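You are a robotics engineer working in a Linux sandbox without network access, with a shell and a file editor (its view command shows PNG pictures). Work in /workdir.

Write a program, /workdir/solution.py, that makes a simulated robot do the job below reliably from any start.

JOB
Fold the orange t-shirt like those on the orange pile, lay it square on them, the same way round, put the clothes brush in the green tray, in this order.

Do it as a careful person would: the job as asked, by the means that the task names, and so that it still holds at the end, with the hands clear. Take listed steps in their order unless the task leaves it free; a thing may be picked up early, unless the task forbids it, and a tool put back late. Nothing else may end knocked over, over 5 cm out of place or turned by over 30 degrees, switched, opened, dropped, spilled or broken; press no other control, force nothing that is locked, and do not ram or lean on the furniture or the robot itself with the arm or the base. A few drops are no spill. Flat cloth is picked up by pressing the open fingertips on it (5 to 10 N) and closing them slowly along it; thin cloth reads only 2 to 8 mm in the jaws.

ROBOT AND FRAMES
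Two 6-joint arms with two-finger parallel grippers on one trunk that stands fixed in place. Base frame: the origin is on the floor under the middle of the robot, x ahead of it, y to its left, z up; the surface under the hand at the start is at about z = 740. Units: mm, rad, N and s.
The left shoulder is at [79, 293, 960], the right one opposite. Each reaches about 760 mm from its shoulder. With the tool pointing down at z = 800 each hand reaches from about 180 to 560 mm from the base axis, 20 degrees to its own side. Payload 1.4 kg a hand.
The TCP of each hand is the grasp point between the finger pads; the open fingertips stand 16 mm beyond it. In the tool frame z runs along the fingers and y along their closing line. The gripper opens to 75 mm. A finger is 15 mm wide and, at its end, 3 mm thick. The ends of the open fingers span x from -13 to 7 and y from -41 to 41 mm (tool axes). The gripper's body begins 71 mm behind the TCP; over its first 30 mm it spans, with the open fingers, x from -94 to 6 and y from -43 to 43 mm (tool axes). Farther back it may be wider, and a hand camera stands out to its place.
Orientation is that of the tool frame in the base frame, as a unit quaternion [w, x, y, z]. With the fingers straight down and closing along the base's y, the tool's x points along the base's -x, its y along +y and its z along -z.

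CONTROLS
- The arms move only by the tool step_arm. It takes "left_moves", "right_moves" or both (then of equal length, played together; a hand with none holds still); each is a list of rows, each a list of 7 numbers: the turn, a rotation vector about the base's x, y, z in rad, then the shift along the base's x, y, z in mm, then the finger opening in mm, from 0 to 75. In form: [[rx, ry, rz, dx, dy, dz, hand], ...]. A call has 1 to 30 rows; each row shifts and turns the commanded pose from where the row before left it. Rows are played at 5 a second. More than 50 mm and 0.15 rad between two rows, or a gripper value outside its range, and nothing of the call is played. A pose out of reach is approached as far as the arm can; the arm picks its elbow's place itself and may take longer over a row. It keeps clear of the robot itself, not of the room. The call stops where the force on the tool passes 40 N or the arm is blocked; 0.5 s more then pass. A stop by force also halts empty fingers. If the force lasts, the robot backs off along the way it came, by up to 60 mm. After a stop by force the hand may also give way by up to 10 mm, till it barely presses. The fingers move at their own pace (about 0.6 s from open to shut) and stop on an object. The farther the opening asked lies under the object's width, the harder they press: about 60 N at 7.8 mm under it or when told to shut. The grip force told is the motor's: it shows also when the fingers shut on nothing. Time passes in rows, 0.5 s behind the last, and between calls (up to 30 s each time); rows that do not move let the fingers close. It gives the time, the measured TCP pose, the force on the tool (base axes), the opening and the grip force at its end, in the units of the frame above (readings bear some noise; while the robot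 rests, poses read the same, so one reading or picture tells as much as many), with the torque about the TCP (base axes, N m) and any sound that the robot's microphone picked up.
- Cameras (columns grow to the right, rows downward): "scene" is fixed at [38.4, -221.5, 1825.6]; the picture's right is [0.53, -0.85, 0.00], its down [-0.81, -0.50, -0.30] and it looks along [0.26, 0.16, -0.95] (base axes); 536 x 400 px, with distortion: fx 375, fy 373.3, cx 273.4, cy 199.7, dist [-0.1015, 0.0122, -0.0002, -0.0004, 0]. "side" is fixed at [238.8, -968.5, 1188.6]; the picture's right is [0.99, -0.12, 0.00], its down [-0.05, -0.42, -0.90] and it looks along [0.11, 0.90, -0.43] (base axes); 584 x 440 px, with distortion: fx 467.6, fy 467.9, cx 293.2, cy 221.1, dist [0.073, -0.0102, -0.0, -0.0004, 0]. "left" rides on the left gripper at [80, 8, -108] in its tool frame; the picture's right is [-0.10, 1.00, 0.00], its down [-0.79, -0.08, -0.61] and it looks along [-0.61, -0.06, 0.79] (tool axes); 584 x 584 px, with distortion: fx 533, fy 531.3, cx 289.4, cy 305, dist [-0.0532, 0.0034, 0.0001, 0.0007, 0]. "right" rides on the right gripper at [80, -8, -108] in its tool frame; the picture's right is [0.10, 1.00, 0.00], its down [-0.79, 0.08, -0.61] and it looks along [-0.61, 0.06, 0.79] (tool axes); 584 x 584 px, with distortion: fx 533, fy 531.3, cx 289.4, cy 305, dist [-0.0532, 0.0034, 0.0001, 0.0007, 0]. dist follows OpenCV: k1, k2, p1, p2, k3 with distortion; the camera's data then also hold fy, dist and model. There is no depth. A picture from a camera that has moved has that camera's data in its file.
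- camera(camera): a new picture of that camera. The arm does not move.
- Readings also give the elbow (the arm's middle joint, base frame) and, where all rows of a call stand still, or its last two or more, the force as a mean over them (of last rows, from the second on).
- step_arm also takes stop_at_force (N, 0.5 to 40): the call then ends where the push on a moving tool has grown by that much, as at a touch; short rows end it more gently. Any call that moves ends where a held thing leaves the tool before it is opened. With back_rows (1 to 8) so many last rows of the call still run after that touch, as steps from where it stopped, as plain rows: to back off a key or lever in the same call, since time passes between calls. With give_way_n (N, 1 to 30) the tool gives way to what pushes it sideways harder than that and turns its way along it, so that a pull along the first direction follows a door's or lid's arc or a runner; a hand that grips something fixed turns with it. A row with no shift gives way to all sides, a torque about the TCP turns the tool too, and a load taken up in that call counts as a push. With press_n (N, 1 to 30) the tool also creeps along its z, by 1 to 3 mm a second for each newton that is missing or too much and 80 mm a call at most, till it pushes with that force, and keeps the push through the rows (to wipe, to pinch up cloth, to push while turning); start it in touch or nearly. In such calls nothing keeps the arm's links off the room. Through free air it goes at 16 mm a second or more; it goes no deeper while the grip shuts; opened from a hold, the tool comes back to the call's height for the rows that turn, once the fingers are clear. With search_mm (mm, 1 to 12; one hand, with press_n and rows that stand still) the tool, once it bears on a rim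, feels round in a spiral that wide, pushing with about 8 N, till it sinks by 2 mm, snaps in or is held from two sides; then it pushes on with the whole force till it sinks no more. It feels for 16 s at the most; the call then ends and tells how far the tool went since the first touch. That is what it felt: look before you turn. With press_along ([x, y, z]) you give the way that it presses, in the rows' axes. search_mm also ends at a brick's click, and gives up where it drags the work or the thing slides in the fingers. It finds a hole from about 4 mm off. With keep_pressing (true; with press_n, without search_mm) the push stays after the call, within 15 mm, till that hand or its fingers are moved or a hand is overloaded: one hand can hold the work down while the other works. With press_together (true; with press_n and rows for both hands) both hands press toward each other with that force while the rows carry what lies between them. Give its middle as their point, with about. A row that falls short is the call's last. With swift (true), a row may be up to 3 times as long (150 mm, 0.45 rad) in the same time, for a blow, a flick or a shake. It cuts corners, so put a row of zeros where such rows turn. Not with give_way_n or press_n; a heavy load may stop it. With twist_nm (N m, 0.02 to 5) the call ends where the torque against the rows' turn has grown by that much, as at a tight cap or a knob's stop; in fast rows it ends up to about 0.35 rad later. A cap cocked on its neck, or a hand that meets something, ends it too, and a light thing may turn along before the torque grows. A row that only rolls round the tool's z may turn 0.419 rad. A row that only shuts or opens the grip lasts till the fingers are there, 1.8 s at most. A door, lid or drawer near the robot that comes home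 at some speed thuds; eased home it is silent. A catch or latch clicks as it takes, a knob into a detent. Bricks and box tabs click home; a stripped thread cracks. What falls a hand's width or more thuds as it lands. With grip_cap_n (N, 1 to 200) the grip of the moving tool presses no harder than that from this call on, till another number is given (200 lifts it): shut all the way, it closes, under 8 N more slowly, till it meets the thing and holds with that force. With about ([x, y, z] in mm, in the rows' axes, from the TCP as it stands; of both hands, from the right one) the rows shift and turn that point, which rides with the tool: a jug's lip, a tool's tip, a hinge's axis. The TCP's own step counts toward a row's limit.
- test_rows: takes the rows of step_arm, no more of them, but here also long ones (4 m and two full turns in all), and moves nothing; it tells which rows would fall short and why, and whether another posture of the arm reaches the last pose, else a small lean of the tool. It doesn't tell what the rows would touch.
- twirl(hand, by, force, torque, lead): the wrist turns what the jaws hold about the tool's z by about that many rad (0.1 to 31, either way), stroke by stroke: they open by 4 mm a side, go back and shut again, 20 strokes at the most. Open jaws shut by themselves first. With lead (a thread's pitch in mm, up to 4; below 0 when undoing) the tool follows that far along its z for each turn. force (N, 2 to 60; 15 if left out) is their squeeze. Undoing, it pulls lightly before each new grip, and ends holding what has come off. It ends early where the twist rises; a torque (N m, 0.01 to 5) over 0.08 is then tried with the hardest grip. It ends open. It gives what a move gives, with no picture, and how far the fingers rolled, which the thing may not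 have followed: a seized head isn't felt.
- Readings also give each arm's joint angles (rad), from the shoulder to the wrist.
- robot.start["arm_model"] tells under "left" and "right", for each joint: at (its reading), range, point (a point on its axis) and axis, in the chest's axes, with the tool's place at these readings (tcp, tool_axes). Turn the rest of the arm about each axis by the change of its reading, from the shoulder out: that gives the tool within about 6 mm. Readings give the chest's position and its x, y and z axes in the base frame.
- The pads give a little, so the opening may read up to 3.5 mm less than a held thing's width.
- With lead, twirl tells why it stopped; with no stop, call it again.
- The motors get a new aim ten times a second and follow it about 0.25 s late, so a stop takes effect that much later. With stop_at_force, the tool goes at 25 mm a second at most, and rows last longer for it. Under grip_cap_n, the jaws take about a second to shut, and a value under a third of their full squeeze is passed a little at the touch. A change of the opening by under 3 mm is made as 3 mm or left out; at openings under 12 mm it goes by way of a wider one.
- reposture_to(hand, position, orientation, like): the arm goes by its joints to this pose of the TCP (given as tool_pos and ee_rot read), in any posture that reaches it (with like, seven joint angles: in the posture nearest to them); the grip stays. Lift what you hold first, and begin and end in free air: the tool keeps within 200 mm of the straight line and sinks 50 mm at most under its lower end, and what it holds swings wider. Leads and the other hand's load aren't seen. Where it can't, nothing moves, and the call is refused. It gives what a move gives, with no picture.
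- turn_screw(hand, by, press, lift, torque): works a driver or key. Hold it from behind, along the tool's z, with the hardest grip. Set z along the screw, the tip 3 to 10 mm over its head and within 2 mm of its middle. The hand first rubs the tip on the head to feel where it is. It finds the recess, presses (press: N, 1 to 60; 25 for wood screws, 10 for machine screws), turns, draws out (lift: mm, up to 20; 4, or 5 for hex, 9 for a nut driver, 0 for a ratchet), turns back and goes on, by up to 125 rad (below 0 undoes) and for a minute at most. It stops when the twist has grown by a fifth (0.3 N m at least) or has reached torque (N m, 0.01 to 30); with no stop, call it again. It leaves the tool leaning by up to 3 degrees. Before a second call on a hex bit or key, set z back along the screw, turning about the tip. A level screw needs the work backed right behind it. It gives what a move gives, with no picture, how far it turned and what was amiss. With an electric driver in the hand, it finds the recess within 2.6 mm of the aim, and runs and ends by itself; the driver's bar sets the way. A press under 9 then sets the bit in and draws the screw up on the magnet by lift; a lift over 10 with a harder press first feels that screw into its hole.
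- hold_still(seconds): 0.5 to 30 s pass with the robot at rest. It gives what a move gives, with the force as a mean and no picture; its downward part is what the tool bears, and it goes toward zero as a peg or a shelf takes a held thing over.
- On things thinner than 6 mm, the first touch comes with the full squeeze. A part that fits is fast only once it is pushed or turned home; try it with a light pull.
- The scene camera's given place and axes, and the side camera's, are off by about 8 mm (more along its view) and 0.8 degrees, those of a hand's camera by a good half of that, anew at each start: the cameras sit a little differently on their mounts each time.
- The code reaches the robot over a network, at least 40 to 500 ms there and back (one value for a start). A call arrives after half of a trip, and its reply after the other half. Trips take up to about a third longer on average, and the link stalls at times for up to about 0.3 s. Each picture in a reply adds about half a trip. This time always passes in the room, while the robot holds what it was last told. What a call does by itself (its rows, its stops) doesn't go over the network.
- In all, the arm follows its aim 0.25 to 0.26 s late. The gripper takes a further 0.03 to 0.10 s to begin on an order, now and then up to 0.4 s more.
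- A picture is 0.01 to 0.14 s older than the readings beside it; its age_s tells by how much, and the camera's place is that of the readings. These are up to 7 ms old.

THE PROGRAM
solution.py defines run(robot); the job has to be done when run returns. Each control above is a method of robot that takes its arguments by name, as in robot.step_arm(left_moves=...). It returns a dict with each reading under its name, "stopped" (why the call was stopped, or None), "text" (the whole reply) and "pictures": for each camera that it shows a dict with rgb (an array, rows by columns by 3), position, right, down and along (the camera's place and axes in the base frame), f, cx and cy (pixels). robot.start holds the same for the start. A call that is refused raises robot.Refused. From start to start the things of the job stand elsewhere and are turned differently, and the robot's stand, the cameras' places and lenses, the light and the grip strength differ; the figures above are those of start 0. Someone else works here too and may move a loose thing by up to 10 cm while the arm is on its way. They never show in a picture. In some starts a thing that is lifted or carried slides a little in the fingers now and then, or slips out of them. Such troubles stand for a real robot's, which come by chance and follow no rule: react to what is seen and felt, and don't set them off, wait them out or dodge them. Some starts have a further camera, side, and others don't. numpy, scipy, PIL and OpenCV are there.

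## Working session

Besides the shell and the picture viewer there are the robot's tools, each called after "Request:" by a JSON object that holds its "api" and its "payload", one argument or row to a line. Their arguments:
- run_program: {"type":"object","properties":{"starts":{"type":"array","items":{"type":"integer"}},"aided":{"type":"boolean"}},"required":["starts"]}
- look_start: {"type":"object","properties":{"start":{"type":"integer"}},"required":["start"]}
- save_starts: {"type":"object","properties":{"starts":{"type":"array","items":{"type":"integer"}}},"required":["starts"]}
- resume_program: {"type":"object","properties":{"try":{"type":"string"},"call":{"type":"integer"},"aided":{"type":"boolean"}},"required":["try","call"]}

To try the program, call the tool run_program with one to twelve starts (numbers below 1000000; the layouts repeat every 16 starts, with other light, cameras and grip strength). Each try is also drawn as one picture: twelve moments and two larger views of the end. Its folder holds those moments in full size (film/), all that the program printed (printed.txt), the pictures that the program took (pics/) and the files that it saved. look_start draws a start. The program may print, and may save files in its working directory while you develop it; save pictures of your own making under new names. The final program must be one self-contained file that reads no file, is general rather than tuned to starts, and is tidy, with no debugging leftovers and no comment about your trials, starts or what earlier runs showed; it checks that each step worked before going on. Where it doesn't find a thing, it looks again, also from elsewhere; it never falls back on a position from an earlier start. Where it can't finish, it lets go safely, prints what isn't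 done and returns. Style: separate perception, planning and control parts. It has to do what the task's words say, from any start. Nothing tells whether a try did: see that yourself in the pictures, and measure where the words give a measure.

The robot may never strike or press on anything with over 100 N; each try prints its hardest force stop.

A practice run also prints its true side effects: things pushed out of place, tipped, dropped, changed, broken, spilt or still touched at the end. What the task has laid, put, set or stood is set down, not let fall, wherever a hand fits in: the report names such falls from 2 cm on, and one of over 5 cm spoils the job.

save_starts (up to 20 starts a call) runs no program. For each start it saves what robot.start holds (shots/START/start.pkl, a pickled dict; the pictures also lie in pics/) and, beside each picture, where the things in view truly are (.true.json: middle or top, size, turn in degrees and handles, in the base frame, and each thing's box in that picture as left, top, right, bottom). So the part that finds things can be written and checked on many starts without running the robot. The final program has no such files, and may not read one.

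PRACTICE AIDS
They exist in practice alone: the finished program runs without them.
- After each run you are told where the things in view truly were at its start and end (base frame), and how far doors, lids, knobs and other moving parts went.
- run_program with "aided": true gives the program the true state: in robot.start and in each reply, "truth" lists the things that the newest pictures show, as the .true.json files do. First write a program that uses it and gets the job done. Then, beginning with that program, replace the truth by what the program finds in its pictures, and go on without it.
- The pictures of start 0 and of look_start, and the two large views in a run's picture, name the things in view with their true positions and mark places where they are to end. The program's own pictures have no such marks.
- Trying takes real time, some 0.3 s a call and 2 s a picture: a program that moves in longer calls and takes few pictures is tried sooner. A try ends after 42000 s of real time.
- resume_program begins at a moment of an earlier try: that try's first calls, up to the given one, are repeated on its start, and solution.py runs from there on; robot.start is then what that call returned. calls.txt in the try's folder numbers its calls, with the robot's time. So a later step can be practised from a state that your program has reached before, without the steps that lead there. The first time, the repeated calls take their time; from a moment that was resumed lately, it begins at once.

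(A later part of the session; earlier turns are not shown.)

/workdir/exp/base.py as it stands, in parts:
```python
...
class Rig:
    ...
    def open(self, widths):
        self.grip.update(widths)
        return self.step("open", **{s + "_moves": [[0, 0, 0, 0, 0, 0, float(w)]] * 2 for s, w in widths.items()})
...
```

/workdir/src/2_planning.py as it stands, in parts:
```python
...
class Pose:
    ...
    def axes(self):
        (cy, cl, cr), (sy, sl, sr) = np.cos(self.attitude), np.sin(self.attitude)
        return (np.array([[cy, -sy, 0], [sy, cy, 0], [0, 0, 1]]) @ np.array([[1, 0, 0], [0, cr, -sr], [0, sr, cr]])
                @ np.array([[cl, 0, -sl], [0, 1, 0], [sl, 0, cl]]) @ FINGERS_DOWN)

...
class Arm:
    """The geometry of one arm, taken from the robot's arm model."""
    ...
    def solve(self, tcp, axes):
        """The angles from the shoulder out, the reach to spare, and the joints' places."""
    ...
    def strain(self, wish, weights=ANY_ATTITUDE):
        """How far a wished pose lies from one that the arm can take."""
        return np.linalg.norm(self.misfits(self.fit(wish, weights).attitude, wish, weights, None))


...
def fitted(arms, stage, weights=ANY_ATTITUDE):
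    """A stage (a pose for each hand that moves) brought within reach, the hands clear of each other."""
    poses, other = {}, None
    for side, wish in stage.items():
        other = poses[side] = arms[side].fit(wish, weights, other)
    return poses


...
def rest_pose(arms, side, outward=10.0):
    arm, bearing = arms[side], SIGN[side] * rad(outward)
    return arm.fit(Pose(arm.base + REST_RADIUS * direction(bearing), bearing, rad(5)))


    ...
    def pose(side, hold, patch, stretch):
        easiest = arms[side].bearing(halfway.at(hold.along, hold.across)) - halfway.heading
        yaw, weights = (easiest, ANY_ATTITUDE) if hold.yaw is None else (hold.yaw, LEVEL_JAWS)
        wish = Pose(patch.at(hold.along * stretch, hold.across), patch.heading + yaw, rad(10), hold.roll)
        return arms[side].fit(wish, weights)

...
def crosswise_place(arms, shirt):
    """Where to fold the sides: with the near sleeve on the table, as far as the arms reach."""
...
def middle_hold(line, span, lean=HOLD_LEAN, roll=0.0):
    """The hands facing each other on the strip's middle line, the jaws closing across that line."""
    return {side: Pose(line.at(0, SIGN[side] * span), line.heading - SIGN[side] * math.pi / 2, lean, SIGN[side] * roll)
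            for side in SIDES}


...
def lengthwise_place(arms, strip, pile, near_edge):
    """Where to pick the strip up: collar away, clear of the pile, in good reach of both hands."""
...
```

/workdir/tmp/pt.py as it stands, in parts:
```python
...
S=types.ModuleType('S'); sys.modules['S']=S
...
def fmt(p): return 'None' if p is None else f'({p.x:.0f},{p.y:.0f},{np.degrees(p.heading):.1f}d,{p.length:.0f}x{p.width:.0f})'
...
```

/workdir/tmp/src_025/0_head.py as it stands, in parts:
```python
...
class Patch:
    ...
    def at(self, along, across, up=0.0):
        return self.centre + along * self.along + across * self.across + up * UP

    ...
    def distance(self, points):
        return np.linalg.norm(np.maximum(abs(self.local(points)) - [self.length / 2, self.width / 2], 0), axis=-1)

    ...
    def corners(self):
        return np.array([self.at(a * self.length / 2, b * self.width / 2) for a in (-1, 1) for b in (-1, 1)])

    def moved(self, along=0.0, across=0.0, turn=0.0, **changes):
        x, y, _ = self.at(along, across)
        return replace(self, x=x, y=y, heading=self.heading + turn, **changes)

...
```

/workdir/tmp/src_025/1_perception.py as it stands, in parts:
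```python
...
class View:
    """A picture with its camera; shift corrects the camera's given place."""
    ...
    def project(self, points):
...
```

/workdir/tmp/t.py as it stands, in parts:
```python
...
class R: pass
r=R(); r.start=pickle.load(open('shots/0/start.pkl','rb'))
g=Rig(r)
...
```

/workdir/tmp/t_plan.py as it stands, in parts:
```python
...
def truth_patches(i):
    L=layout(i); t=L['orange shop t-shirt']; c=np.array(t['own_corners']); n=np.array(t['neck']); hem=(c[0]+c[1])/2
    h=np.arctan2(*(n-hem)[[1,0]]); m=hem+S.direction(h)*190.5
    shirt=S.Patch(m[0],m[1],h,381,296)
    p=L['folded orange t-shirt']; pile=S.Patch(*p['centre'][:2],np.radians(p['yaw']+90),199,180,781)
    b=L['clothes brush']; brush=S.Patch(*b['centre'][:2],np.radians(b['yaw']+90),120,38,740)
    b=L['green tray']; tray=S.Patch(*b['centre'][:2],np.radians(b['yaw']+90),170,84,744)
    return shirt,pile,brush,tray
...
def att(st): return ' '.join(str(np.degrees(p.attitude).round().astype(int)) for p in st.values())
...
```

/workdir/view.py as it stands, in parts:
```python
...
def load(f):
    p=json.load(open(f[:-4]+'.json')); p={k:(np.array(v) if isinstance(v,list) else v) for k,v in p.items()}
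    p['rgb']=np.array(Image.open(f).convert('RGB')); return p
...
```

View /workdir/tmp/a.png

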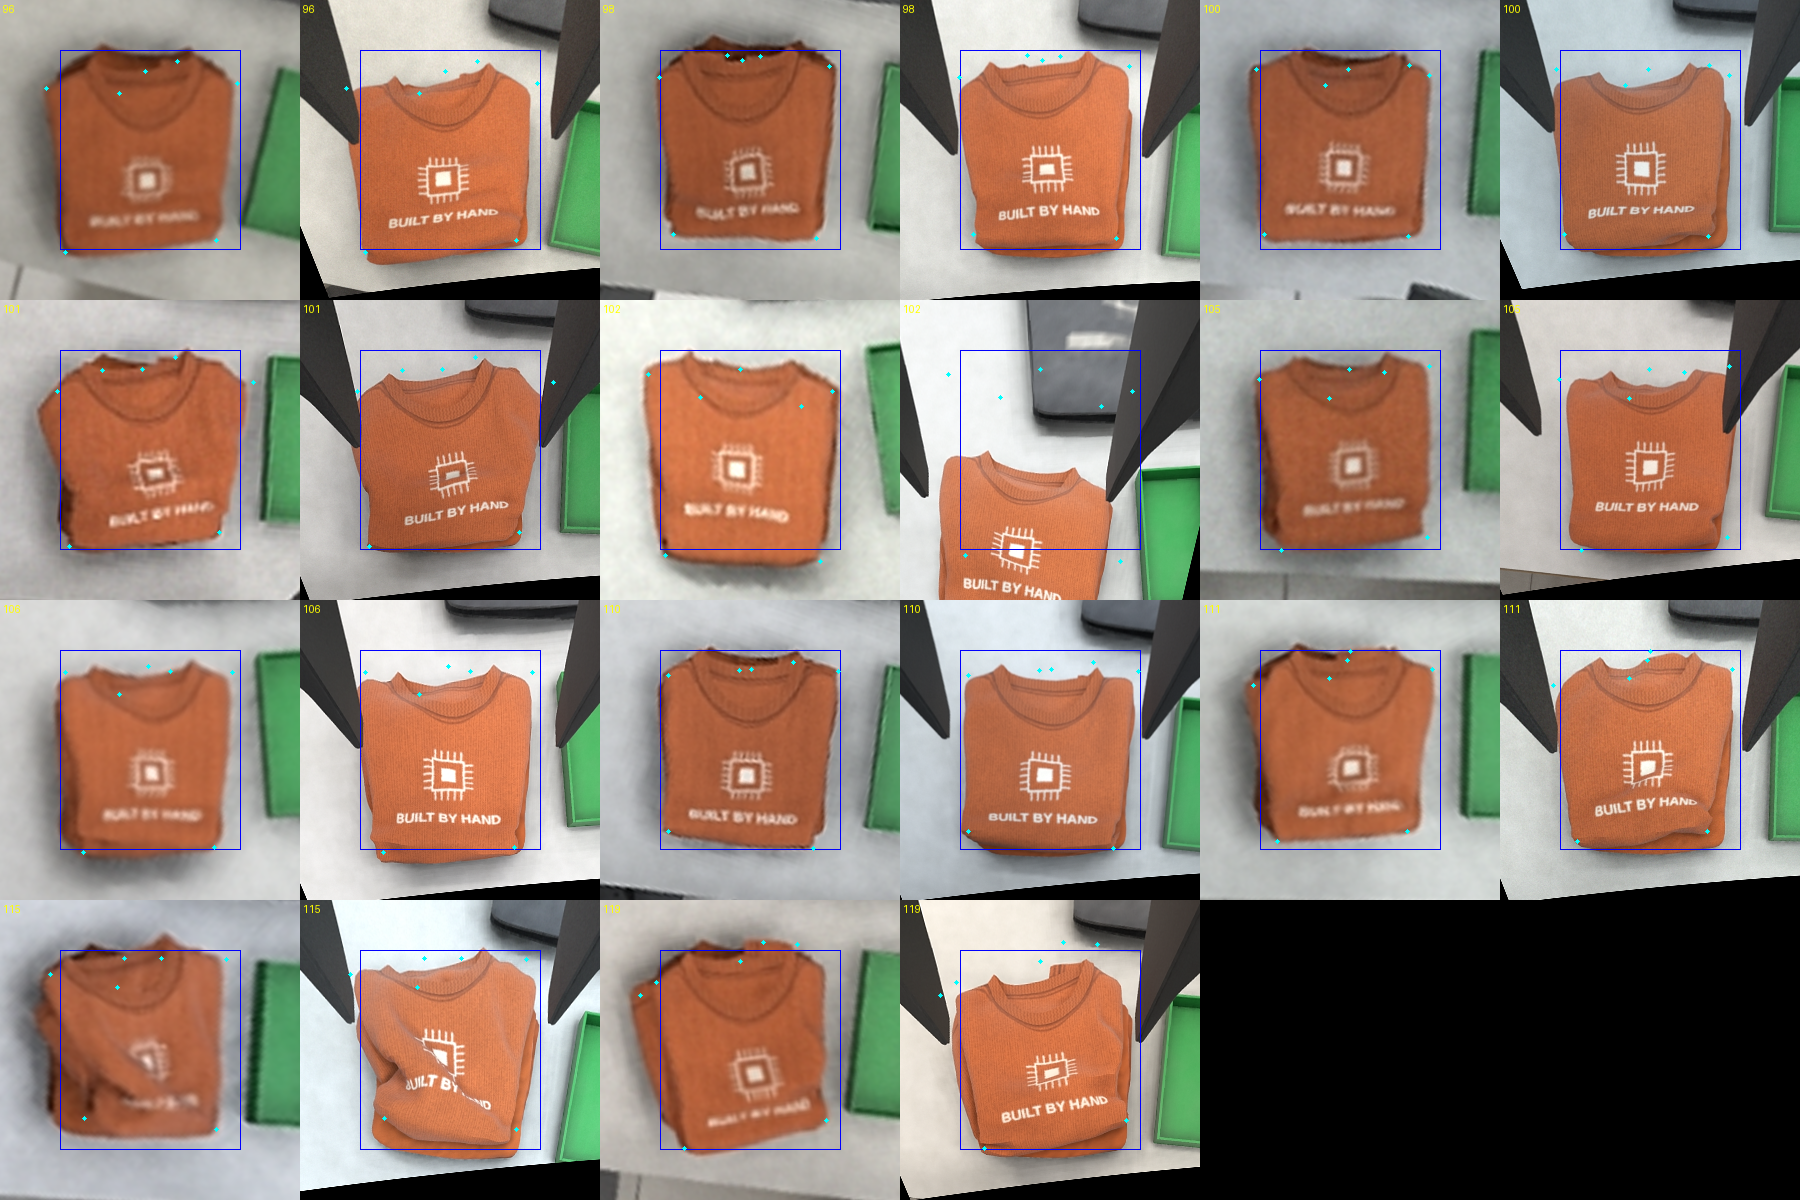

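```bash
cd /workdir && ls runs/027_start104/pics && python3 - <<'E'
from PIL import Image
import glob
fs=sorted(glob.glob('runs/027_start104/pics/*scene*.png'))
print(fs)
ims=[Image.open(f).convert('RGB') for f in fs[:2]]
W=sum(i.width for i in ims)
o=Image.new('RGB',(W,ims[0].height)); x=0
for i in ims: o.paste(i,(x,0)); x+=i.width
o=o.resize((int(W*1.6),int(ims[0].height*1.6)),Image.LANCZOS); o.save('tmp/b.png')
E
```

```text
000_left.json
000_left.png
000_right.json
000_right.png
000_scene.json
000_scene.png
000_side.json
000_side.png
002_scene.json
002_scene.png
003_scene.json
003_scene.png
010_side.json
010_side.png
['runs/027_start104/pics/000_scene.png', 'runs/027_start104/pics/002_scene.png', 'runs/027_start104/pics/003_scene.png']
```

View /workdir/tmp/b.png

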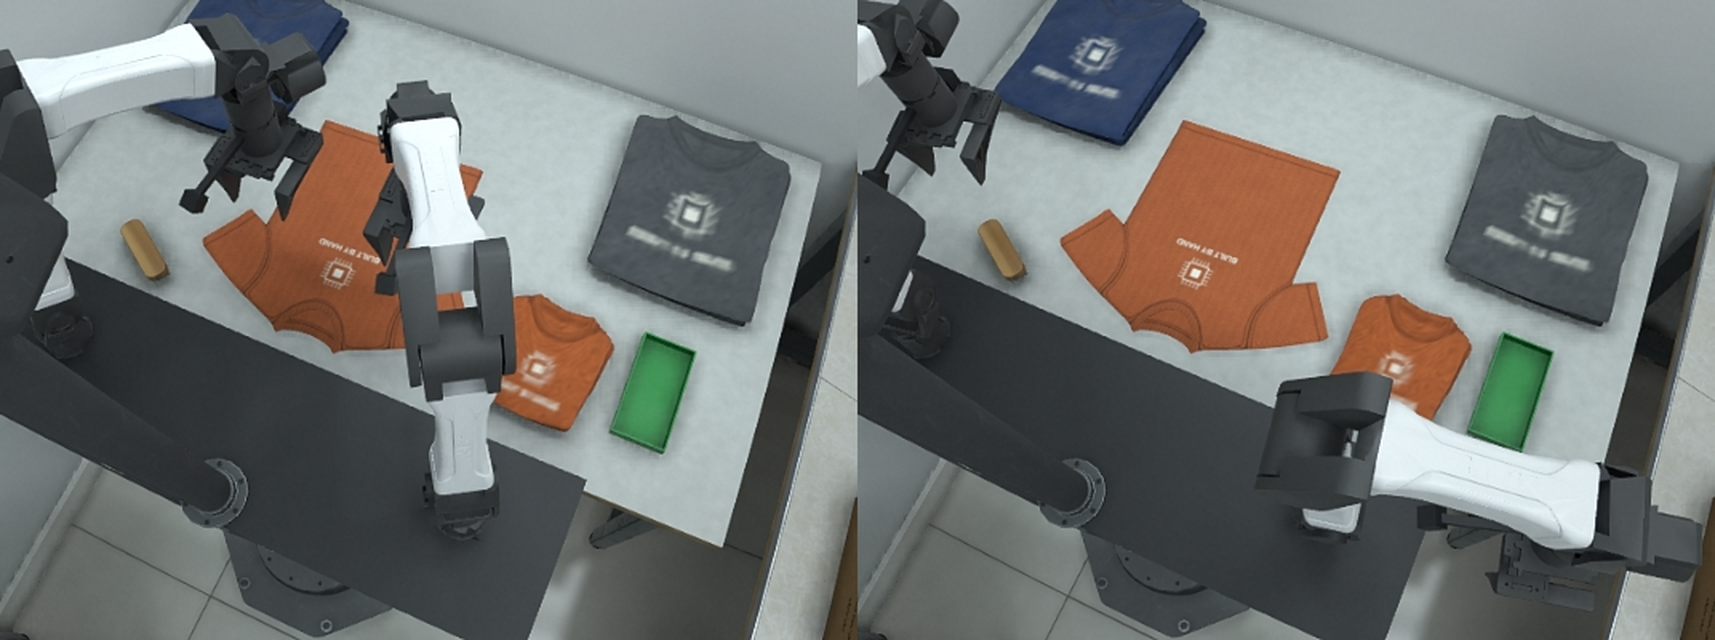

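```bash
cd /workdir && cat tmp/pt.py | head -40; cat tmp/t_plan.py | head -40; cat runs/027_start104/pics/002_scene.json | head -c 900; ls shots | wc -l
```

```text
import sys,glob,pickle,numpy as np,time
sys.path.insert(0,'.');sys.path.insert(0,'tmp')
from lay import layout
from view import load,dirs
import types
S=types.ModuleType('S'); sys.modules['S']=S
exec(compile('\n'.join(open(f).read() for f in sorted(glob.glob('src/*.py'))),'src','exec'),S.__dict__)
def fmt(p): return 'None' if p is None else f'({p.x:.0f},{p.y:.0f},{np.degrees(p.heading):.1f}d,{p.length:.0f}x{p.width:.0f})'
def num(d): return int(''.join(c for c in d.split('start')[-1].split('_')[0] if c.isdigit()))
from pt import *
sys.path.insert(0,'exp')
import base
np.set_printoptions(suppress=True,precision=0,linewidth=200)
def truth_patches(i):
    L=layout(i); t=L['orange shop t-shirt']; c=np.array(t['own_corners']); n=np.array(t['neck']); hem=(c[0]+c[1])/2
    h=np.arctan2(*(n-hem)[[1,0]]); m=hem+S.direction(h)*190.5
    shirt=S.Patch(m[0],m[1],h,381,296)
    p=L['folded orange t-shirt']; pile=S.Patch(*p['centre'][:2],np.radians(p['yaw']+90),199,180,781)
    b=L['clothes brush']; brush=S.Patch(*b['centre'][:2],np.radians(b['yaw']+90),120,38,740)
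    b=L['green tray']; tray=S.Patch(*b['centre'][:2],np.radians(b['yaw']+90),170,84,744)
    return shirt,pile,brush,tray
def worst(arms,stages):
    m=1e9
    for st in S.in_steps(stages,40):
        o=None
        for s,p in st.items():
            m=min(m,arms[s].margins(p,o).min()); o=p
    return round(m)
def att(st): return ' '.join(str(np.degrees(p.attitude).round().astype(int)) for p in st.values())
if __name__=='__main__':
  for i in map(int,sys.argv[1:]):
    st=pickle.load(open(f'shots/{i}/start.pkl','rb'))
    arms={s:S.Arm(st['arm_model'][s],np.array(st['chest position'])) for s in S.SIDES}
    shirt,pile,brush,tray=truth_patches(i)
    t0=time.time()
    cw=S.crosswise_place(arms,shirt)
    sl=S.plan_slide(arms,shirt,cw,S.shirt_holds(shirt),10)
    print(i,fmt(shirt),'cw',fmt(cw),'slide',worst(arms,sl),att(sl[0]),att(sl[-1]))
    cur=cw
    for k,sg in enumerate((-1,1)):
        pin=S.fitted(arms,S.fold_pinches(cur,S.SIDE_FOLDS[k].line,shirt.width),S.LEVEL_JAWS)
        lift,lay=S.plan_side_fold(arms,pin,sg*cur.across,S.SIDE_FOLDS[k])
        print('   fold',att(pin),'top',att(lift[-1]),'end',att(lay[-1]),worst(arms,lift+lay))
        cur=cur.moved(across=sg*S.SIDE_FOLDS[k].overrun)
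    strip=S.replace(cur,width=150)
    lw=S.lengthwise_place(arms,strip,pile,shirt.x-shirt.length/2)
    sl=S.plan_slide(arms,strip,lw,S.strip_holds(strip))
    hold=S.fitted(arms,S.middle_hold(lw,S.HOLD_SPAN),S.LEVEL_JAWS)
    print('   lw',fmt(lw),worst(arms,sl),att(sl[0]),att(sl[-1]),'hold',att(hold))
{"position": [-54.3, -311.1, 1783.4], "right": [0.4154, -0.9096, 0.0], "down": [-0.8402, -0.3837, -0.3831], "along": [0.3485, 0.1592, -0.9237], "f": 452.1, "cx": 273.4, "cy": 199.7, "fy": 450.1, "dist": [-0.1015, 0.0122, -0.0002, -0.0004, 0], "model": "radial", "age_s": 0.05}38
```

Request:
{"api": "save_starts", "payload": {
  "starts": [96,98,100,101,102,104,105,106,110,111,115,119]
}}

```text
shots/96: start.pkl, pics/000_scene.true.json, pics/000_right.true.json, pics/000_left.true.json, pics/000_side.true.json
shots/98: start.pkl, pics/000_scene.true.json, pics/000_right.true.json, pics/000_left.true.json, pics/000_side.true.json
shots/100: start.pkl, pics/000_scene.true.json, pics/000_right.true.json, pics/000_left.true.json, pics/000_side.true.json
shots/101: start.pkl, pics/000_scene.true.json, pics/000_right.true.json, pics/000_left.true.json, pics/000_side.true.json
shots/102: start.pkl, pics/000_scene.true.json, pics/000_right.true.json, pics/000_left.true.json, pics/000_side.true.json
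shots/104: start.pkl, pics/000_scene.true.json, pics/000_right.true.json, pics/000_left.true.json, pics/000_side.true.json
shots/105: start.pkl, pics/000_scene.true.json, pics/000_right.true.json, pics/000_left.true.json, pics/000_side.true.json
shots/106: start.pkl, pics/000_scene.true.json, pics/000_right.true.json, pics/000_left.true.json, pics/000_side.true.json
shots/110: start.pkl, pics/000_scene.true.json, pics/000_right.true.json, pics/000_left.true.json, pics/000_side.true.json
shots/111: start.pkl, pics/000_scene.true.json, pics/000_right.true.json, pics/000_left.true.json, pics/000_side.true.json
shots/115: start.pkl, pics/000_scene.true.json, pics/000_right.true.json, pics/000_left.true.json, pics/000_side.true.json
shots/119: start.pkl, pics/000_scene.true.json, pics/000_right.true.json, pics/000_left.true.json, pics/000_side.true.json
```

```bash
cd /workdir && cat > tmp/pk2.py <<'E'
from t_plan import *
import json,cv2,re
cams={}
for f in glob.glob('runs/*/pics/000_scene.json')+glob.glob('shots/*/pics/000_scene.json'):
    m=re.search(r'start(\d+)|shots/(\d+)',f); i=int(m.group(1) or m.group(2)); cams[i]=json.load(open(f))
P=np.array([c['position'] for c in cams.values()]); print(len(cams),P.min(0),P.max(0),P.mean(0),P.std(0))
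st=pickle.load(open('shots/0/start.pkl','rb'))
arms={s:S.Arm(st['arm_model'][s],np.array(st['chest position'])) for s in S.SIDES}
def shadow(side,pose,eye,z=740):
    joints=arms[side].solve(pose.tcp,pose.axes)[2]
    points=np.concatenate([*(np.linspace(a,b,6) for a,b in zip(joints,joints[1:])),pose.balls])
    scale=(eye[2]-z)/(eye[2]-points[:,2])
    return eye+(points-eye)*scale[:,None],scale,points
if __name__=='__main__':
    c=cams[104]; im=cv2.imread('runs/027_start104/pics/002_scene.png'); V=S.View({**c,'rgb':im})
    im=cv2.resize(im,None,fx=2,fy=2)
    sh,sc,pts=shadow('right',S.rest_pose(arms,'right',80),np.array(c['position']))
    for p in pts:
        u=V.project(p)*2; r=60*c['f']/((p-V.position)@V.axes[2])*2
        cv2.circle(im,tuple(u.astype(int)),int(r),(0,0,255),1)
    cv2.imwrite('tmp/b.png',im)
    bears=(-45,-15,10,35,60,80)
    for i,c in sorted(cams.items()):
        shirt,pile,brush,tray=truth_patches(i%16); eye=np.array(c['position'])
        row=[];row2=[]
        for b in bears:
            po=S.rest_pose(arms,'right',b)
            sh,sc,_=shadow('right',po,eye,781); row.append((60*sc-pile.distance(sh)).max())
            sh,sc,_=shadow('right',po,eye); row2.append((60*sc-S.replace(shirt,width=400).distance(sh)).max())
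        if min(np.maximum(row,row2))>-15: print(i,i%16,eye,'pile',np.array(row),'shirt',np.array(row2))
E
python3 tmp/pk2.py
```

```text
94 [ -85. -360. 1774.] [ 803.  492. 2243.] [ 340.  -22. 1916.] [219. 180. 142.]
104 8 [ -54. -311. 1783.] pile [ 80. 107. 107. 107.  93.  47.] shirt [111.  89. -23. -43. -23.  -7.]
```

View /workdir/tmp/b.png

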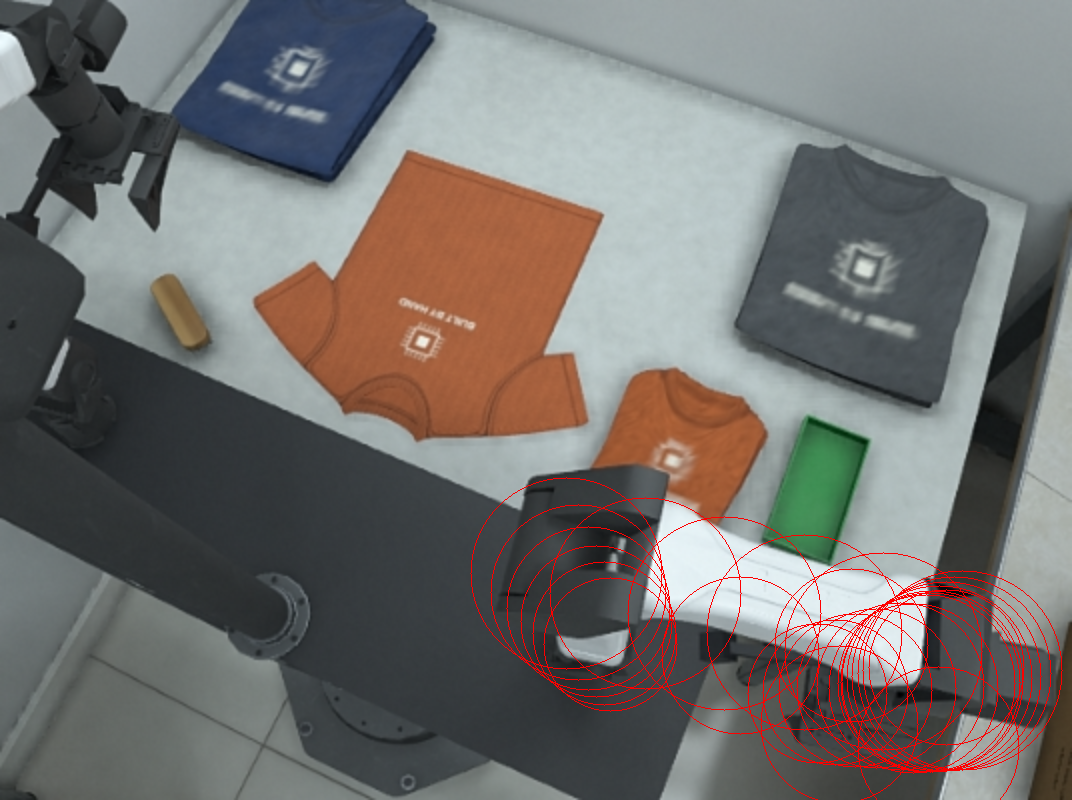

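```bash
cd /workdir && for s in 115 119; do echo == $s; grep -v "^{\|brush\|NOTE stops" runs/027_start$s/log.txt | awk '/slide<slide<stack_shirt/{c++} c>=0' | sed -n '/lay_on_pile\|fold_under.*camera/,$p' | head -0; grep -v "^{\|   brush" runs/027_start$s/log.txt | grep -n "" | sed -n '72,112p' | cut -c1-210; done; cat tmp/hv.py | head -30
```

```text
== 115
72:[59] slide<slide<stack_shirt t=142.8 cpu=0.2 | l1 [536 345 747] [-98  10  -4] F=[-6 -1  2] w=75.0 | r1 [491 104 755] [-1 28  4] F=[-7 -5 10] w=0.0
73:[60] grip<press<slide<slide<stack_shirt t=144.9 cpu=0.0 | l7 [536 346 741] [-98  10  -4] F=[0 0 5] w=75.0 | r7 [491 104 756] [-1 28  4] F=[-3 -3  7] w=0.0
74:[61] grip<press<slide<slide<stack_shirt t=146.1 cpu=0.0 | l3 [536 345 741] [-98  10  -4] F=[-5 -1  6] w=75.0 | r3 [491 104 756] [-1 28  4] F=[-4 -4  6] w=0.0
75:[62] slide<slide<stack_shirt t=151.8 cpu=0.0 | l25 [389 207 740] [-21  11  -2] F=[-1  5  9] w=75.0 | r25 [607 106 759] [ 75  43 -23] F=[-2 -2  6] w=0.0
76:[63] rise<slide<slide<stack_shirt t=153.0 cpu=0.0 | l3 [381 200 806] [-20  10  -4] F=[-1  1 -2] w=75.0 | r3 [600 101 814] [ 76  41 -21] F=[-2 -1 -2] w=0.0
77:[64] travel<find_garment<slide<stack_shirt t=157.8 cpu=0.0 | l21 [263 333 962] [10  5  0] F=[ 2 -1 -1] w=75.0 | r21 [ 263 -336  962] [-10   5  -1] F=[2 0 1] w=0.0
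78:[65] camera scene find_garment<slide<stack_shirt
79:   > find shirt (524,153,742 -26.8d 378x157)
80:[66] camera scene find_pile<lay_on_pile<inspect<stack_shirt
81:   > find pile (498,-162,773 5.0d 188x165)
82:[67] hang<travel<approach<take<lay_on_pile<inspec t=165.1 cpu=0.3 | l28 [550 206 780] [-116   14   -2] F=[-9  2  0] w=75.0 | r28 [495 106 779] [63 38 -1] F=[1 1 1] w=74.8
83:[68] camera scene disturbed<approach<take<lay_on_pile<inspect<
84:   > disturbed  False
85:[69] hang<pinch<take<lay_on_pile<inspect<stack_sh t=166.2 cpu=0.1 | l1 [553 201 752] [-116   15   -2] F=[-8  1  1] w=75.0 | r1 [498 108 758] [63 39 -1] F=[-3 -3  6] w=74.8
86:[70] pinch<take<lay_on_pile<inspect<stack_shirt t=169.6 cpu=0.0 STOP=stopped in row 9 (left hand): the held thing left the tool; the commanded pose is now the  | l19 [548 206 743] [-116   14   -4] F=[ 4 -2  
87:[71] pinch<take<lay_on_pile<inspect<stack_shirt t=177.9 cpu=0.0 | l11 [554 205 740] [-116   14   -4] F=[ 1 -2 17] w=7.0 | r11 [514 124 754] [65 49 -2] F=[-4 -3 17] w=4.8
88:[72] grip<smooth_out<take<lay_on_pile<inspect<sta t=180.1 cpu=0.0 | r6 [524 122 760] [64 51 -4] F=[ 2 -2  9] w=74.2
89:[73] hang<unload<smooth_out<take<lay_on_pile<insp t=181.1 cpu=0.0 | r2 [504 107 761] [64 45 -1] F=[4 3 0] w=74.5
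90:[74] hang<pinch<take<lay_on_pile<inspect<stack_sh t=182.1 cpu=0.1 | r1 [499 106 758] [63 39 -3] F=[2 0 5] w=74.5
91:[75] pinch<take<lay_on_pile<inspect<stack_shirt t=193.3 cpu=0.0 | r19 [495 116 752] [64 42 -1] F=[-4 -4 18] w=5.0
92:[76] hang<unload<lay_on_pile<inspect<stack_shirt t=194.4 cpu=0.0 | l2 [553 203 752] [-116   14   -4] F=[ 5 -1 -2] w=6.5 | r2 [489 103 757] [64 38 -1] F=[ 6  6 -2] w=5.0
93:[77] haul<lay_on_pile<inspect<stack_shirt t=197.9 cpu=0.1 | l13 [552 199 993] [-82  70  -1] F=[ 2 -1 -2] w=6.5 | r13 [493  97 991] [63 71 -1] F=[6 7 0] w=3.2
94:[78] haul<lay_on_pile<inspect<stack_shirt t=203.1 cpu=0.4 | l21 [640 -75 997] [-79  72  20] F=[-6  0 -2] w=6.5 | r21 [ 635 -192  990] [ 81  72 -19] F=[-5  4 -1] w=3.2
95:[79] haul<lay_on_pile<inspect<stack_shirt t=208.5 cpu=0.0 | l24 [ 431 -107  807] [-84  44  20] F=[-1  2  0] w=6.5 | r24 [ 431 -223  798] [ 96  43 -19] F=[ 3 -1 -1] w=3.2
96:[80] camera scene lay_on_pile<inspect<stack_shirt
97:   > collar [-12.  54.]
98:[81] haul<lay_on_pile<inspect<stack_shirt t=213.7 cpu=0.2 | l21 [649 -45 991] [-82  73  21] F=[ 9 -3  1] w=6.5 | r21 [ 619 -156  990] [ 82  72 -18] F=[1 1 0] w=3.2
99:[82] haul<lay_on_pile<inspect<stack_shirt t=219.2 cpu=0.0 | l24 [ 453 -120  806] [-99  44  19] F=[-1  1 -2] w=6.5 | r24 [ 428 -236  800] [ 82  43 -19] F=[ 4  0 -2] w=3.2
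100:[83] camera scene lay_on_pile<inspect<stack_shirt
101:   > collar [6. 9.]
102:[84] grip<lay_on_pile<inspect<stack_shirt t=225.2 cpu=0.0 | l2 [ 453 -120  806] [-99  44  19] F=[-1  0 -1] w=30.5 | r2 [ 428 -236  799] [ 82  43 -19] F=[0 0 0] w=30.2
103:[85] hang<lay_on_pile<inspect<stack_shirt t=226.8 cpu=0.0 | l5 [436 -99 889] [-99  34   1] F=[ 2 -3  0] w=30.5 | r5 [ 401 -251  879] [81 33  0] F=[-2  1 -1] w=30.2
104:[86] hang<travel<lay_on_pile<inspect<stack_shirt t=231.4 cpu=0.0 | l20 [261 339 955] [11  5 -1] F=[-2 -1 -2] w=30.5 | r20 [ 264 -335  960] [-10   5   0] F=[-2  1 -2] w=30.2
105:[87] camera scene lay_on_pile<inspect<stack_shirt
106:   > find pile 24.843943821839247
107:[88] travel<inspect<stack_shirt t=234.1 cpu=0.0 | l8 [261 333 960] [10  5  0] F=[-2  1 -2] w=30.5 | r8 [ 407 -184  989] [5 5 2] F=[-5 -3 -2] w=74.8
108:[89] camera right inspect<stack_shirt
109:[90] travel<find_brush<stow_brush t=236.5 cpu=0.0 | l8 [262 336 960] [10  5  0] F=[ 0 -1  0] w=30.5 | r8 [ 261 -335  958] [-10   5   0] F=[-1 -1  2] w=74.8
110:[91] camera scene find_brush<stow_brush
111:   > find brush (475,572,768 52.1d 118x38)
112:[92] travel<take_brush<carry_brush<stow_brush t=240.8 cpu=0.1 | l15 [465 555 811] [52 10  0] F=[-3 -2  0] w=74.8
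== 119
72:   > disturbed  False
73:[60] slide<slide<stack_shirt t=160.0 cpu=0.3 | l1 [418 324 747] [-94  10  -4] F=[-4  0  1] w=74.9 | r1 [399  70 748] [ 5 10  1] F=[1 2 2] w=0.0
74:[61] grip<press<slide<slide<stack_shirt t=162.1 cpu=0.0 | l7 [418 324 742] [-94  10  -4] F=[-2 -1  6] w=74.7 | r7 [398  70 746] [ 5 10  1] F=[-2 -2  5] w=0.0
75:[62] grip<press<slide<slide<stack_shirt t=163.4 cpu=0.0 | l3 [418 324 742] [-94  10  -4] F=[-2 -1  6] w=74.7 | r3 [398  70 746] [ 5 10  1] F=[-3 -2  6] w=0.0
76:[63] slide<slide<stack_shirt t=168.3 cpu=0.0 | l21 [302 212 743] [-21   4  -1] F=[-2  2  9] w=74.7 | r21 [534 105 744] [78 35 -6] F=[-1 -1  5] w=0.0
77:[64] rise<slide<slide<stack_shirt t=169.7 cpu=0.0 | l3 [300 207 810] [-20   4  -3] F=[ 1  0 -2] w=74.9 | r3 [535 102 805] [78 36 -6] F=[ 0  1 -1] w=0.0
78:[65] travel<find_garment<slide<stack_shirt t=174.7 cpu=0.0 | l21 [228 416 961] [35  5  0] F=[ 0 -1 -1] w=74.9 | r21 [ 262 -337  962] [-10   6   0] F=[ 2 -1 -1] w=0.0
79:[66] camera scene find_garment<slide<stack_shirt
80:   > find shirt (446,149,742 -24.6d 383x150)
81:[67] camera scene find_pile<lay_on_pile<inspect<stack_shirt
82:   > find pile (379,-180,772 8.2d 186x165)
83:[68] hang<travel<approach<take<lay_on_pile<inspec t=182.1 cpu=0.2 | l28 [466 204 778] [-115   34   -2] F=[ 1 -1  1] w=74.9 | r28 [425  96 779] [66 34  2] F=[-2 -3  2] w=75.0
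84:[69] camera scene disturbed<approach<take<lay_on_pile<inspect<
85:   > disturbed  False
86:[70] hang<pinch<take<lay_on_pile<inspect<stack_sh t=183.4 cpu=0.1 | l1 [466 202 752] [-115   34   -3] F=[-5  0  2] w=74.7 | r1 [426  97 752] [65 34  2] F=[-3 -3  2] w=75.0
87:[71] pinch<take<lay_on_pile<inspect<stack_shirt t=188.1 cpu=0.0 STOP=stopped in row 11 (left hand): the held thing left the tool; the commanded pose is now the | l19 [467 195 749] [-114   38   -2] F=[6 0 2] 
88:[72] pinch<take<lay_on_pile<inspect<stack_shirt t=195.8 cpu=0.0 | l10 [464 198 746] [-113   40   -2] F=[ 1  2 17] w=6.5 | r10 [441 116 737] [67 49 -2] F=[-5 -4 16] w=7.6
89:[73] hang<unload<lay_on_pile<inspect<stack_shirt t=197.1 cpu=0.0 | l2 [466 203 757] [-114   38   -2] F=[ 2 -2 -3] w=6.5 | r2 [431 103 742] [67 45 -1] F=[3 4 0] w=7.6
90:[74] haul<lay_on_pile<inspect<stack_shirt t=200.9 cpu=0.1 | l15 [463 201 998] [-87  71   2] F=[-3 -6  0] w=6.3 | r15 [418  85 989] [66 70  0] F=[ 4  9 -3] w=7.4
91:[75] haul<lay_on_pile<inspect<stack_shirt t=206.2 cpu=0.3 | l21 [512 -82 996] [-83  71  21] F=[-2 -3 -1] w=6.1 | r21 [ 519 -206  991] [ 88  72 -15] F=[2 3 1] w=7.4
92:[76] haul<lay_on_pile<inspect<stack_shirt t=211.7 cpu=0.0 | l24 [ 306 -125  805] [-80  44  19] F=[-1  2  1] w=4.8 | r24 [ 318 -249  797] [ 96  43 -19] F=[1 0 0] w=7.2
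93:[77] camera scene lay_on_pile<inspect<stack_shirt
94:   > collar [-16.5 -21. ]
95:[78] haul<lay_on_pile<inspect<stack_shirt t=217.1 cpu=0.4 | l20 [505 -99 996] [-77  71  18] F=[ 4 -5  0] w=4.8 | r20 [ 532 -218  994] [ 88  71 -17] F=[-6  7  0] w=7.2
96:[79] haul<lay_on_pile<inspect<stack_shirt t=222.8 cpu=0.0 | l25 [ 311 -117  807] [-75  44  18] F=[0 1 1] w=4.8 | r25 [ 337 -237  796] [ 99  42 -18] F=[ 2  0 -1] w=7.2
97:[80] camera scene lay_on_pile<inspect<stack_shirt
98:   > collar [-7.5  9. ]
99:[81] grip<lay_on_pile<inspect<stack_shirt t=229.0 cpu=0.0 | l2 [ 310 -113  803] [-75  43  18] F=[0 2 0] w=29.6 | r2 [ 339 -240  795] [100  41 -19] F=[-1  1 -1] w=30.2
100:[82] hang<lay_on_pile<inspect<stack_shirt t=230.7 cpu=0.0 | l5 [ 284 -101  879] [-76  33   0] F=[-1  0 -2] w=29.6 | r5 [ 321 -260  878] [105  34   0] F=[-4  1  0] w=30.2
101:[83] hang<travel<lay_on_pile<inspect<stack_shirt t=235.5 cpu=0.0 | l20 [262 336 961] [11  5  0] F=[-3 -1 -2] w=29.6 | r20 [ 263 -336  960] [-10   5   1] F=[-3  0 -1] w=30.2
102:[84] camera scene lay_on_pile<inspect<stack_shirt
103:   > find pile 32.35552342483125
104:[85] travel<inspect<stack_shirt t=238.4 cpu=0.1 | l8 [262 336 961] [10  5  0] F=[1 0 1] w=29.6 | r8 [ 296 -209  987] [ 8 -3  0] F=[-3 -2 -3] w=75.0
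105:[86] camera right inspect<stack_shirt
106:[87] travel<find_brush<stow_brush t=241.0 cpu=0.0 | l8 [257 246 960] [-16   5   0] F=[0 1 0] w=29.6 | r8 [ 261 -336  961] [-10   5   0] F=[ 2 -1  2] w=75.0
107:[88] camera scene find_brush<stow_brush
108:   > find brush (417,518,768 46.0d 118x40)
109:[89] travel<take_brush<carry_brush<stow_brush t=245.6 cpu=0.1 | l15 [400 507 812] [46  0  0] F=[1 1 1] w=75.0
110:[90] camera left hand_view<take_brush<carry_brush<stow_brush
111:[91] travel<take_brush<carry_brush<stow_brush t=248.6 cpu=0.0 | l10 [395 492 810] [44  0  0] F=[-1  0  2] w=75.0
112:[92] camera left hand_view<take_brush<carry_brush<stow_brush
import sys,numpy as np,cv2
sys.path.insert(0,'.');sys.path.insert(0,'tmp')
from view import *
ims=[];lab=[]
for d in dirs(sys.argv[1]):
    n=d.split('start')[-1]
    if n not in sys.argv[2].split(','): continue
    for k,c,w,f in pictures(d):
        if c=='right' and 'brush' in w: ims.append(cv2.resize(load(f)['rgb'],(290,290))); lab.append(f'{n} {k}')
montage(ims,'tmp/a.png',6,1,lab)
```

```bash
cd /workdir && cat > tmp/lw.py <<'E'
from t_plan import *
import itertools
for i in map(int,sys.argv[1:]):
    st=pickle.load(open(f'shots/{i}/start.pkl','rb'))
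    arms={s:S.Arm(st['arm_model'][s],np.array(st['chest position'])) for s in S.SIDES}
    shirt,pile,brush,tray=truth_patches(i); pile=S.replace(pile,z=771,length=186,width=165)
    cw=S.crosswise_place(arms,shirt); strip=S.replace(cw.moved(across=-25),width=156)
    near=shirt.x-shirt.length/2
    lw=S.lengthwise_place(arms,strip,pile,near); print(i,'strip',fmt(strip),'chosen',fmt(lw))
    for h in (-20,-10,0):
        for dy in (-120,-90,-60,-30,0):
            place=S.replace(lw,y=strip.y+dy,heading=np.radians(h))
            hold=S.middle_hold(place.moved(turn=-S.SLIDE_LAG),50)
            f=S.fitted(arms,hold,S.LEVEL_JAWS)
            gap=pile.distance(np.linspace(*place.corners()[::2],12)).min()
            print('  ',h,dy,'strain',[round(arms[s].strain(p,S.LEVEL_JAWS),2) for s,p in hold.items()],att(f),'reach',[round(np.linalg.norm((p.tip-arms[s].base)[:2])) for s,p in hold.items()],'slideR',round(np.linalg.norm((place.at(95,0)-arms['right'].base)[:2])),'gap',round(gap))
E
python3 tmp/lw.py 3 7; cat tmp/mp.py | head -30
```

```text
3 strip (507,170,-90.0d,381x156) chosen (532,80,-10.0d,381x156)
   -20 -120 strain [np.float64(0.2), np.float64(0.0)] [-111   20    3] [64 35  0] reach [535, 544] slideR 645 gap 25
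   -20 -90 strain [np.float64(0.12), np.float64(0.0)] [-114   16    1] [64 37  0] reach [524, 561] slideR 660 gap 55
   -20 -60 strain [np.float64(0.08), np.float64(0.0)] [-115   20    1] [64 34  0] reach [515, 580] slideR 677 gap 81
   -20 -30 strain [np.float64(0.06), np.float64(0.0)] [-115   23    0] [64 34  0] reach [507, 599] slideR 694 gap 109
   -20 0 strain [np.float64(0.06), np.float64(0.0)] [-117   22    0] [64 34  0] reach [501, 619] slideR 712 gap 138
   -10 -120 strain [np.float64(0.01), np.float64(0.0)] [-105   33    0] [74 34  0] reach [526, 549] slideR 657 gap 41
   -10 -90 strain [np.float64(0.0), np.float64(0.0)] [-106   34    0] [74 34  0] reach [515, 566] slideR 673 gap 69
   -10 -60 strain [np.float64(0.0), np.float64(0.0)] [-106   34    0] [74 34  0] reach [506, 584] slideR 689 gap 98
   -10 -30 strain [np.float64(0.0), np.float64(0.0)] [-106   34    0] [74 34  0] reach [498, 603] slideR 707 gap 127
   -10 0 strain [np.float64(0.0), np.float64(0.02)] [-106   34    0] [74 37  0] reach [493, 623] slideR 725 gap 157
   0 -120 strain [np.float64(0.0), np.float64(0.0)] [-96  34   0] [84 34  0] reach [517, 555] slideR 667 gap 50
   0 -90 strain [np.float64(0.0), np.float64(0.0)] [-96  34   0] [84 34  0] reach [507, 572] slideR 683 gap 80
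   0 -60 strain [np.float64(0.0), np.float64(0.0)] [-96  34   0] [84 34  0] reach [497, 590] slideR 700 gap 110
   0 -30 strain [np.float64(0.0), np.float64(0.02)] [-96  34   0] [84 38  0] reach [490, 609] slideR 718 gap 140
   0 0 strain [np.float64(0.0), np.float64(0.05)] [-96  34   0] [83 43  0] reach [484, 628] slideR 737 gap 170
7 strip (407,170,-90.0d,381x156) chosen (436,140,-20.0d,381x156)
   -20 -120 strain [np.float64(0.0), np.float64(0.0)] [-116   34    0] [64 34  0] reach [448, 468] slideR 564 gap 41
   -20 -90 strain [np.float64(0.0), np.float64(0.0)] [-116   34    0] [64 34  0] reach [435, 488] slideR 581 gap 67
   -20 -60 strain [np.float64(0.0), np.float64(0.0)] [-116   34    0] [64 34  0] reach [423, 509] slideR 599 gap 95
   -20 -30 strain [np.float64(0.0), np.float64(0.0)] [-116   34    0] [64 34  0] reach [414, 531] slideR 619 gap 124
   -20 0 strain [np.float64(0.02), np.float64(0.0)] [-115   30    0] [64 34  0] reach [407, 554] slideR 639 gap 151
   -10 -120 strain [np.float64(0.0), np.float64(0.0)] [-106   34    0] [74 34  0] reach [439, 472] slideR 576 gap 49
   -10 -90 strain [np.float64(0.0), np.float64(0.0)] [-106   34    0] [74 34  0] reach [426, 492] slideR 594 gap 79
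   -10 -60 strain [np.float64(0.0), np.float64(0.0)] [-106   34    0] [74 34  0] reach [415, 512] slideR 613 gap 109
   -10 -30 strain [np.float64(0.0), np.float64(0.0)] [-106   34    0] [74 34  0] reach [405, 534] slideR 633 gap 139
   -10 0 strain [np.float64(0.0), np.float64(0.0)] [-106   34    0] [74 34  0] reach [398, 556] slideR 653 gap 168
   0 -120 strain [np.float64(0.0), np.float64(0.0)] [-96  34   0] [84 34  0] reach [430, 477] slideR 587 gap 57
   0 -90 strain [np.float64(0.0), np.float64(0.0)] [-96  34   0] [84 34  0] reach [417, 497] slideR 605 gap 87
   0 -60 strain [np.float64(0.0), np.float64(0.0)] [-96  34   0] [84 34  0] reach [406, 517] slideR 625 gap 117
   0 -30 strain [np.float64(0.0), np.float64(0.0)] [-96  34   0] [84 34  0] reach [397, 539] slideR 645 gap 147
   0 0 strain [np.float64(0.0), np.float64(0.0)] [-96  34   0] [84 34  0] reach [390, 561] slideR 666 gap 176
"""mp.py RUNS: mid pinches: attitude change, drift, width; spring on release"""
import sys,re,ast,numpy as np
sys.path.insert(0,'.');sys.path.insert(0,'tmp')
from view import *
def I(a): return ','.join(f'{x:.0f}' for x in np.ravel(a))
def hands(l): 
    return {m[0]:(np.array(m[1].split(),float),np.array(m[2].split(),float),float(m[3])) for m in re.findall(r'\| ([lr])\d+ \[([-\d ]+)\] \[([-\d ]+)\] F=\[[-\d ]+\] w=([\d.]+)',l)}
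for run in sys.argv[1:]:
  for d in dirs(run):
    n=int(d.split('start')[-1]); L=[l for l in open(d+'/log.txt').read().split('\n') if ' t=' in l]; out=f'{run} {n} L{n%16}'; seen=0
    for i,l in enumerate(L):
        if re.match(r'\[\d+\] pinch<take<lay',l) and not seen:
            seen=1; a,b=hands(L[i-1]),hands(l)
            for s in b:
                y=np.radians(a[s][1][0]); F=np.array([[np.cos(y),np.sin(y)],[-np.sin(y),np.cos(y)]]); base=np.array([60,300 if s=='l' else -300])
                out+=f" | {s} r{np.linalg.norm(a[s][0][:2]-base):.0f} att {I(a[s][1][1:])} d {I(b[s][1]-a[s][1])} drift {I(F@(b[s][0]-a[s][0])[:2])} z{b[s][0][2]:.0f} w{b[s][2]}"
            if 'STOP' in l: out+=' STOP'
        if re.match(r'\[\d+\] grip<lay_on',l):
            a,b=hands(L[i-1]),hands(l); out+=f" | spring {np.linalg.norm(b['l'][0]-b['r'][0])-np.linalg.norm(a['l'][0]-a['r'][0]):.0f}"
    print(out)
```

```bash
cd /workdir && python3 tmp/mp.py 025 026 027 | cut -c1-170
```

```text
025 81 L1 | l r462 att 34,2 d 0,4,2 drift 6,7 z750 w32.9 | r r508 att 33,2 d 1,7,-3 drift 22,-14 z748 w32.9 STOP | spring 9
025 82 L2 | l r450 att 34,0 d 0,6,3 drift 11,12 z745 w13.5 | r r487 att 34,0 d 1,8,-2 drift 28,-8 z755 w15.5 STOP | spring -1
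025 83 L3 | l r496 att 34,-3 d 1,3,-1 drift 6,-1 z744 w6.7 | r r580 att 34,2 d 1,5,-1 drift 13,-5 z752 w7.4 | spring 0
025 84 L4 | l r538 att 34,3 d 1,3,1 drift 6,5 z753 w46.0 | r r524 att 34,1 d 0,4,-3 drift 10,-15 z748 w45.2 STOP | spring 1
025 85 L5 | l r490 att 34,-3 d 0,4,0 drift 9,1 z740 w7.0 | r r467 att 34,1 d 1,6,-2 drift 19,-8 z744 w7.0 | spring 2
025 86 L6 | l r510 att 34,-1 d 1,5,-2 drift 10,-5 z749 w10.5 | r r535 att 34,3 d 3,7,-1 drift 24,-5 z740 w12.6 STOP | spring 6
025 87 L7 | l r391 att 31,-2 d 1,3,0 drift 8,3 z746 w6.4 | r r523 att 34,2 d 1,9,-2 drift 33,-7 z738 w6.1 | spring 4
025 93 L13 | l r400 att 34,0 d 1,4,-1 drift 6,-4 z743 w7.4 | r r501 att 34,3 d 2,8,-2 drift 29,-10 z732 w6.6 | spring 18
025 94 L14 | l r372 att 34,2 d 0,3,-1 drift 6,-3 z745 w7.4 | r r489 att 34,3 d 1,7,-2 drift 25,-7 z742 w7.3 | spring 9
025 95 L15 | l r497 att 34,1 d 1,5,2 drift 8,10 z751 w18.0 | r r429 att 34,-2 d 1,6,0 drift 21,-4 z755 w17.6 STOP | spring 2
025 99 L3 | l r495 att 20,-3 d 0,1,-1 drift 1,-2 z745 w43.8 | r r597 att 35,2 d 2,5,0 drift 17,1 z758 w42.0 STOP | spring -1
025 103 L7 | l r394 att 34,-3 d 1,3,1 drift 6,4 z749 w32.9 | r r525 att 34,2 d 1,7,-1 drift 27,-10 z743 w33.4 STOP | spring 2
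026 20 L4 | l r547 att 34,2 d 0,0,0 drift 2,1 z755 w74.5 | r r501 att 34,2 d 0,0,-1 drift -2,-1 z752 w75.1 | spring -0
026 36 L4 | l r550 att 34,0 d 0,0,0 drift 4,3 z755 w74.5 | r r523 att 34,1 d 0,0,0 drift -0,2 z753 w75.0 | spring 1
026 52 L4 | l r538 att 34,2 d 0,0,-1 drift 2,-2 z754 w74.9 | r r521 att 34,2 d 0,0,0 drift 1,1 z753 w75.0 | spring 2
026 68 L4 | l r539 att 34,1 d 0,0,0 drift 3,2 z755 w75.0 | r r516 att 33,2 d 1,1,0 drift 2,-1 z752 w75.0 | spring -0
026 72 L8 | l r469 att 34,0 d -1,0,1 drift 2,1 z751 w74.4 | r r441 att 34,1 d 1,0,0 drift 1,3 z753 w75.1 | spring 1
026 76 L12 | l r476 att 34,2 d 0,0,1 drift 0,0 z752 w74.8 | r r484 att 34,2 d 1,0,0 drift 2,0 z753 w75.0 | spring 6
026 82 L2 | l r446 att 33,0 d 0,1,0 drift 2,-0 z752 w75.0 | r r489 att 34,0 d 1,0,-1 drift 1,-1 z753 w75.0 | spring 1
026 84 L4 | l r534 att 34,2 d 0,0,0 drift 0,0 z753 w74.9 | r r527 att 34,1 d 0,0,0 drift 1,2 z752 w74.9 | spring -0
026 86 L6 | l r505 att 34,-1 d 0,0,0 drift -2,1 z752 w75.0 | r r537 att 33,1 d 1,1,-1 drift 1,0 z752 w75.0 | spring 4
026 87 L7 | l r425 att 34,-1 d 0,0,-1 drift 0,-3 z752 w74.6 | r r522 att 34,2 d 0,0,0 drift 0,-1 z752 w74.9 | spring 10
026 94 L14 | l r412 att 34,1 d 0,0,0 drift -1,1 z752 w74.9 | r r524 att 34,2 d 0,0,0 drift 0,2 z752 w75.0 | spring 12
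026 99 L3 | l r500 att 20,0 d 0,1,-2 drift 1,0 z750 w74.7 | r r597 att 34,0 d 0,1,-1 drift 4,-1 z757 w74.7 | spring 0
027 96 L0 | l r469 att 34,-1 d 0,4,1 drift 8,5 z749 w23.8 | r r468 att 34,2 d 1,7,-3 drift 24,-13 z744 w24.0 STOP | spring 6
027 98 L2 | l r447 att 34,0 d 0,4,2 drift 7,9 z741 w6.6 | r r489 att 34,-1 d 1,6,-1 drift 19,-6 z750 w7.1 | spring -0
027 100 L4 | l r537 att 34,2 d 0,3,2 drift 5,8 z749 w8.1 | r r523 att 34,2 d 1,4,-3 drift 13,-14 z744 w7.4 | spring 2
027 101 L5 | l r500 att 30,-3 d 1,3,0 drift 6,-1 z740 w7.2 | r r486 att 34,1 d 1,6,-1 drift 20,-9 z744 w7.6 | spring -0
027 102 L6 | l r508 att 34,1 d 1,4,-1 drift 7,-3 z745 w6.4 | r r541 att 34,0 d 1,5,0 drift 15,-1 z736 w4.8 | spring 0
027 104 L8
027 105 L9 | l r491 att 31,-1 d 1,4,-1 drift 8,-1 z748 w35.3 | r r581 att 34,0 d 2,8,-1 drift 26,-3 z750 w35.0 STOP | spring 3
027 106 L10 | l r486 att 34,0 d 0,4,1 drift 8,6 z744 w7.6 | r r478 att 34,1 d 1,5,-2 drift 15,-5 z749 w7.0 | spring -1
027 110 L14 | l r418 att 34,1 d 0,3,0 drift 5,0 z744 w8.1 | r r521 att 34,3 d 1,6,-2 drift 24,-8 z741 w6.7 | spring 10
027 111 L15 | l r515 att 34,0 d 0,3,3 drift 5,10 z747 w7.8 | r r436 att 34,0 d 1,5,-1 drift 15,-6 z750 w8.3 | spring 0
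027 115 L3 | l r503 att 15,-2 d 0,-1,-2 drift -2,-7 z743 w38.8 | r r599 att 39,-1 d 1,4,1 drift 15,1 z759 w38.5 STOP | spring 0
027 119 L7 | l r418 att 34,-3 d 1,4,1 drift 6,4 z749 w30.6 | r r540 att 34,2 d 1,8,-2 drift 30,-9 z743 w30.4 STOP | spring 7
```

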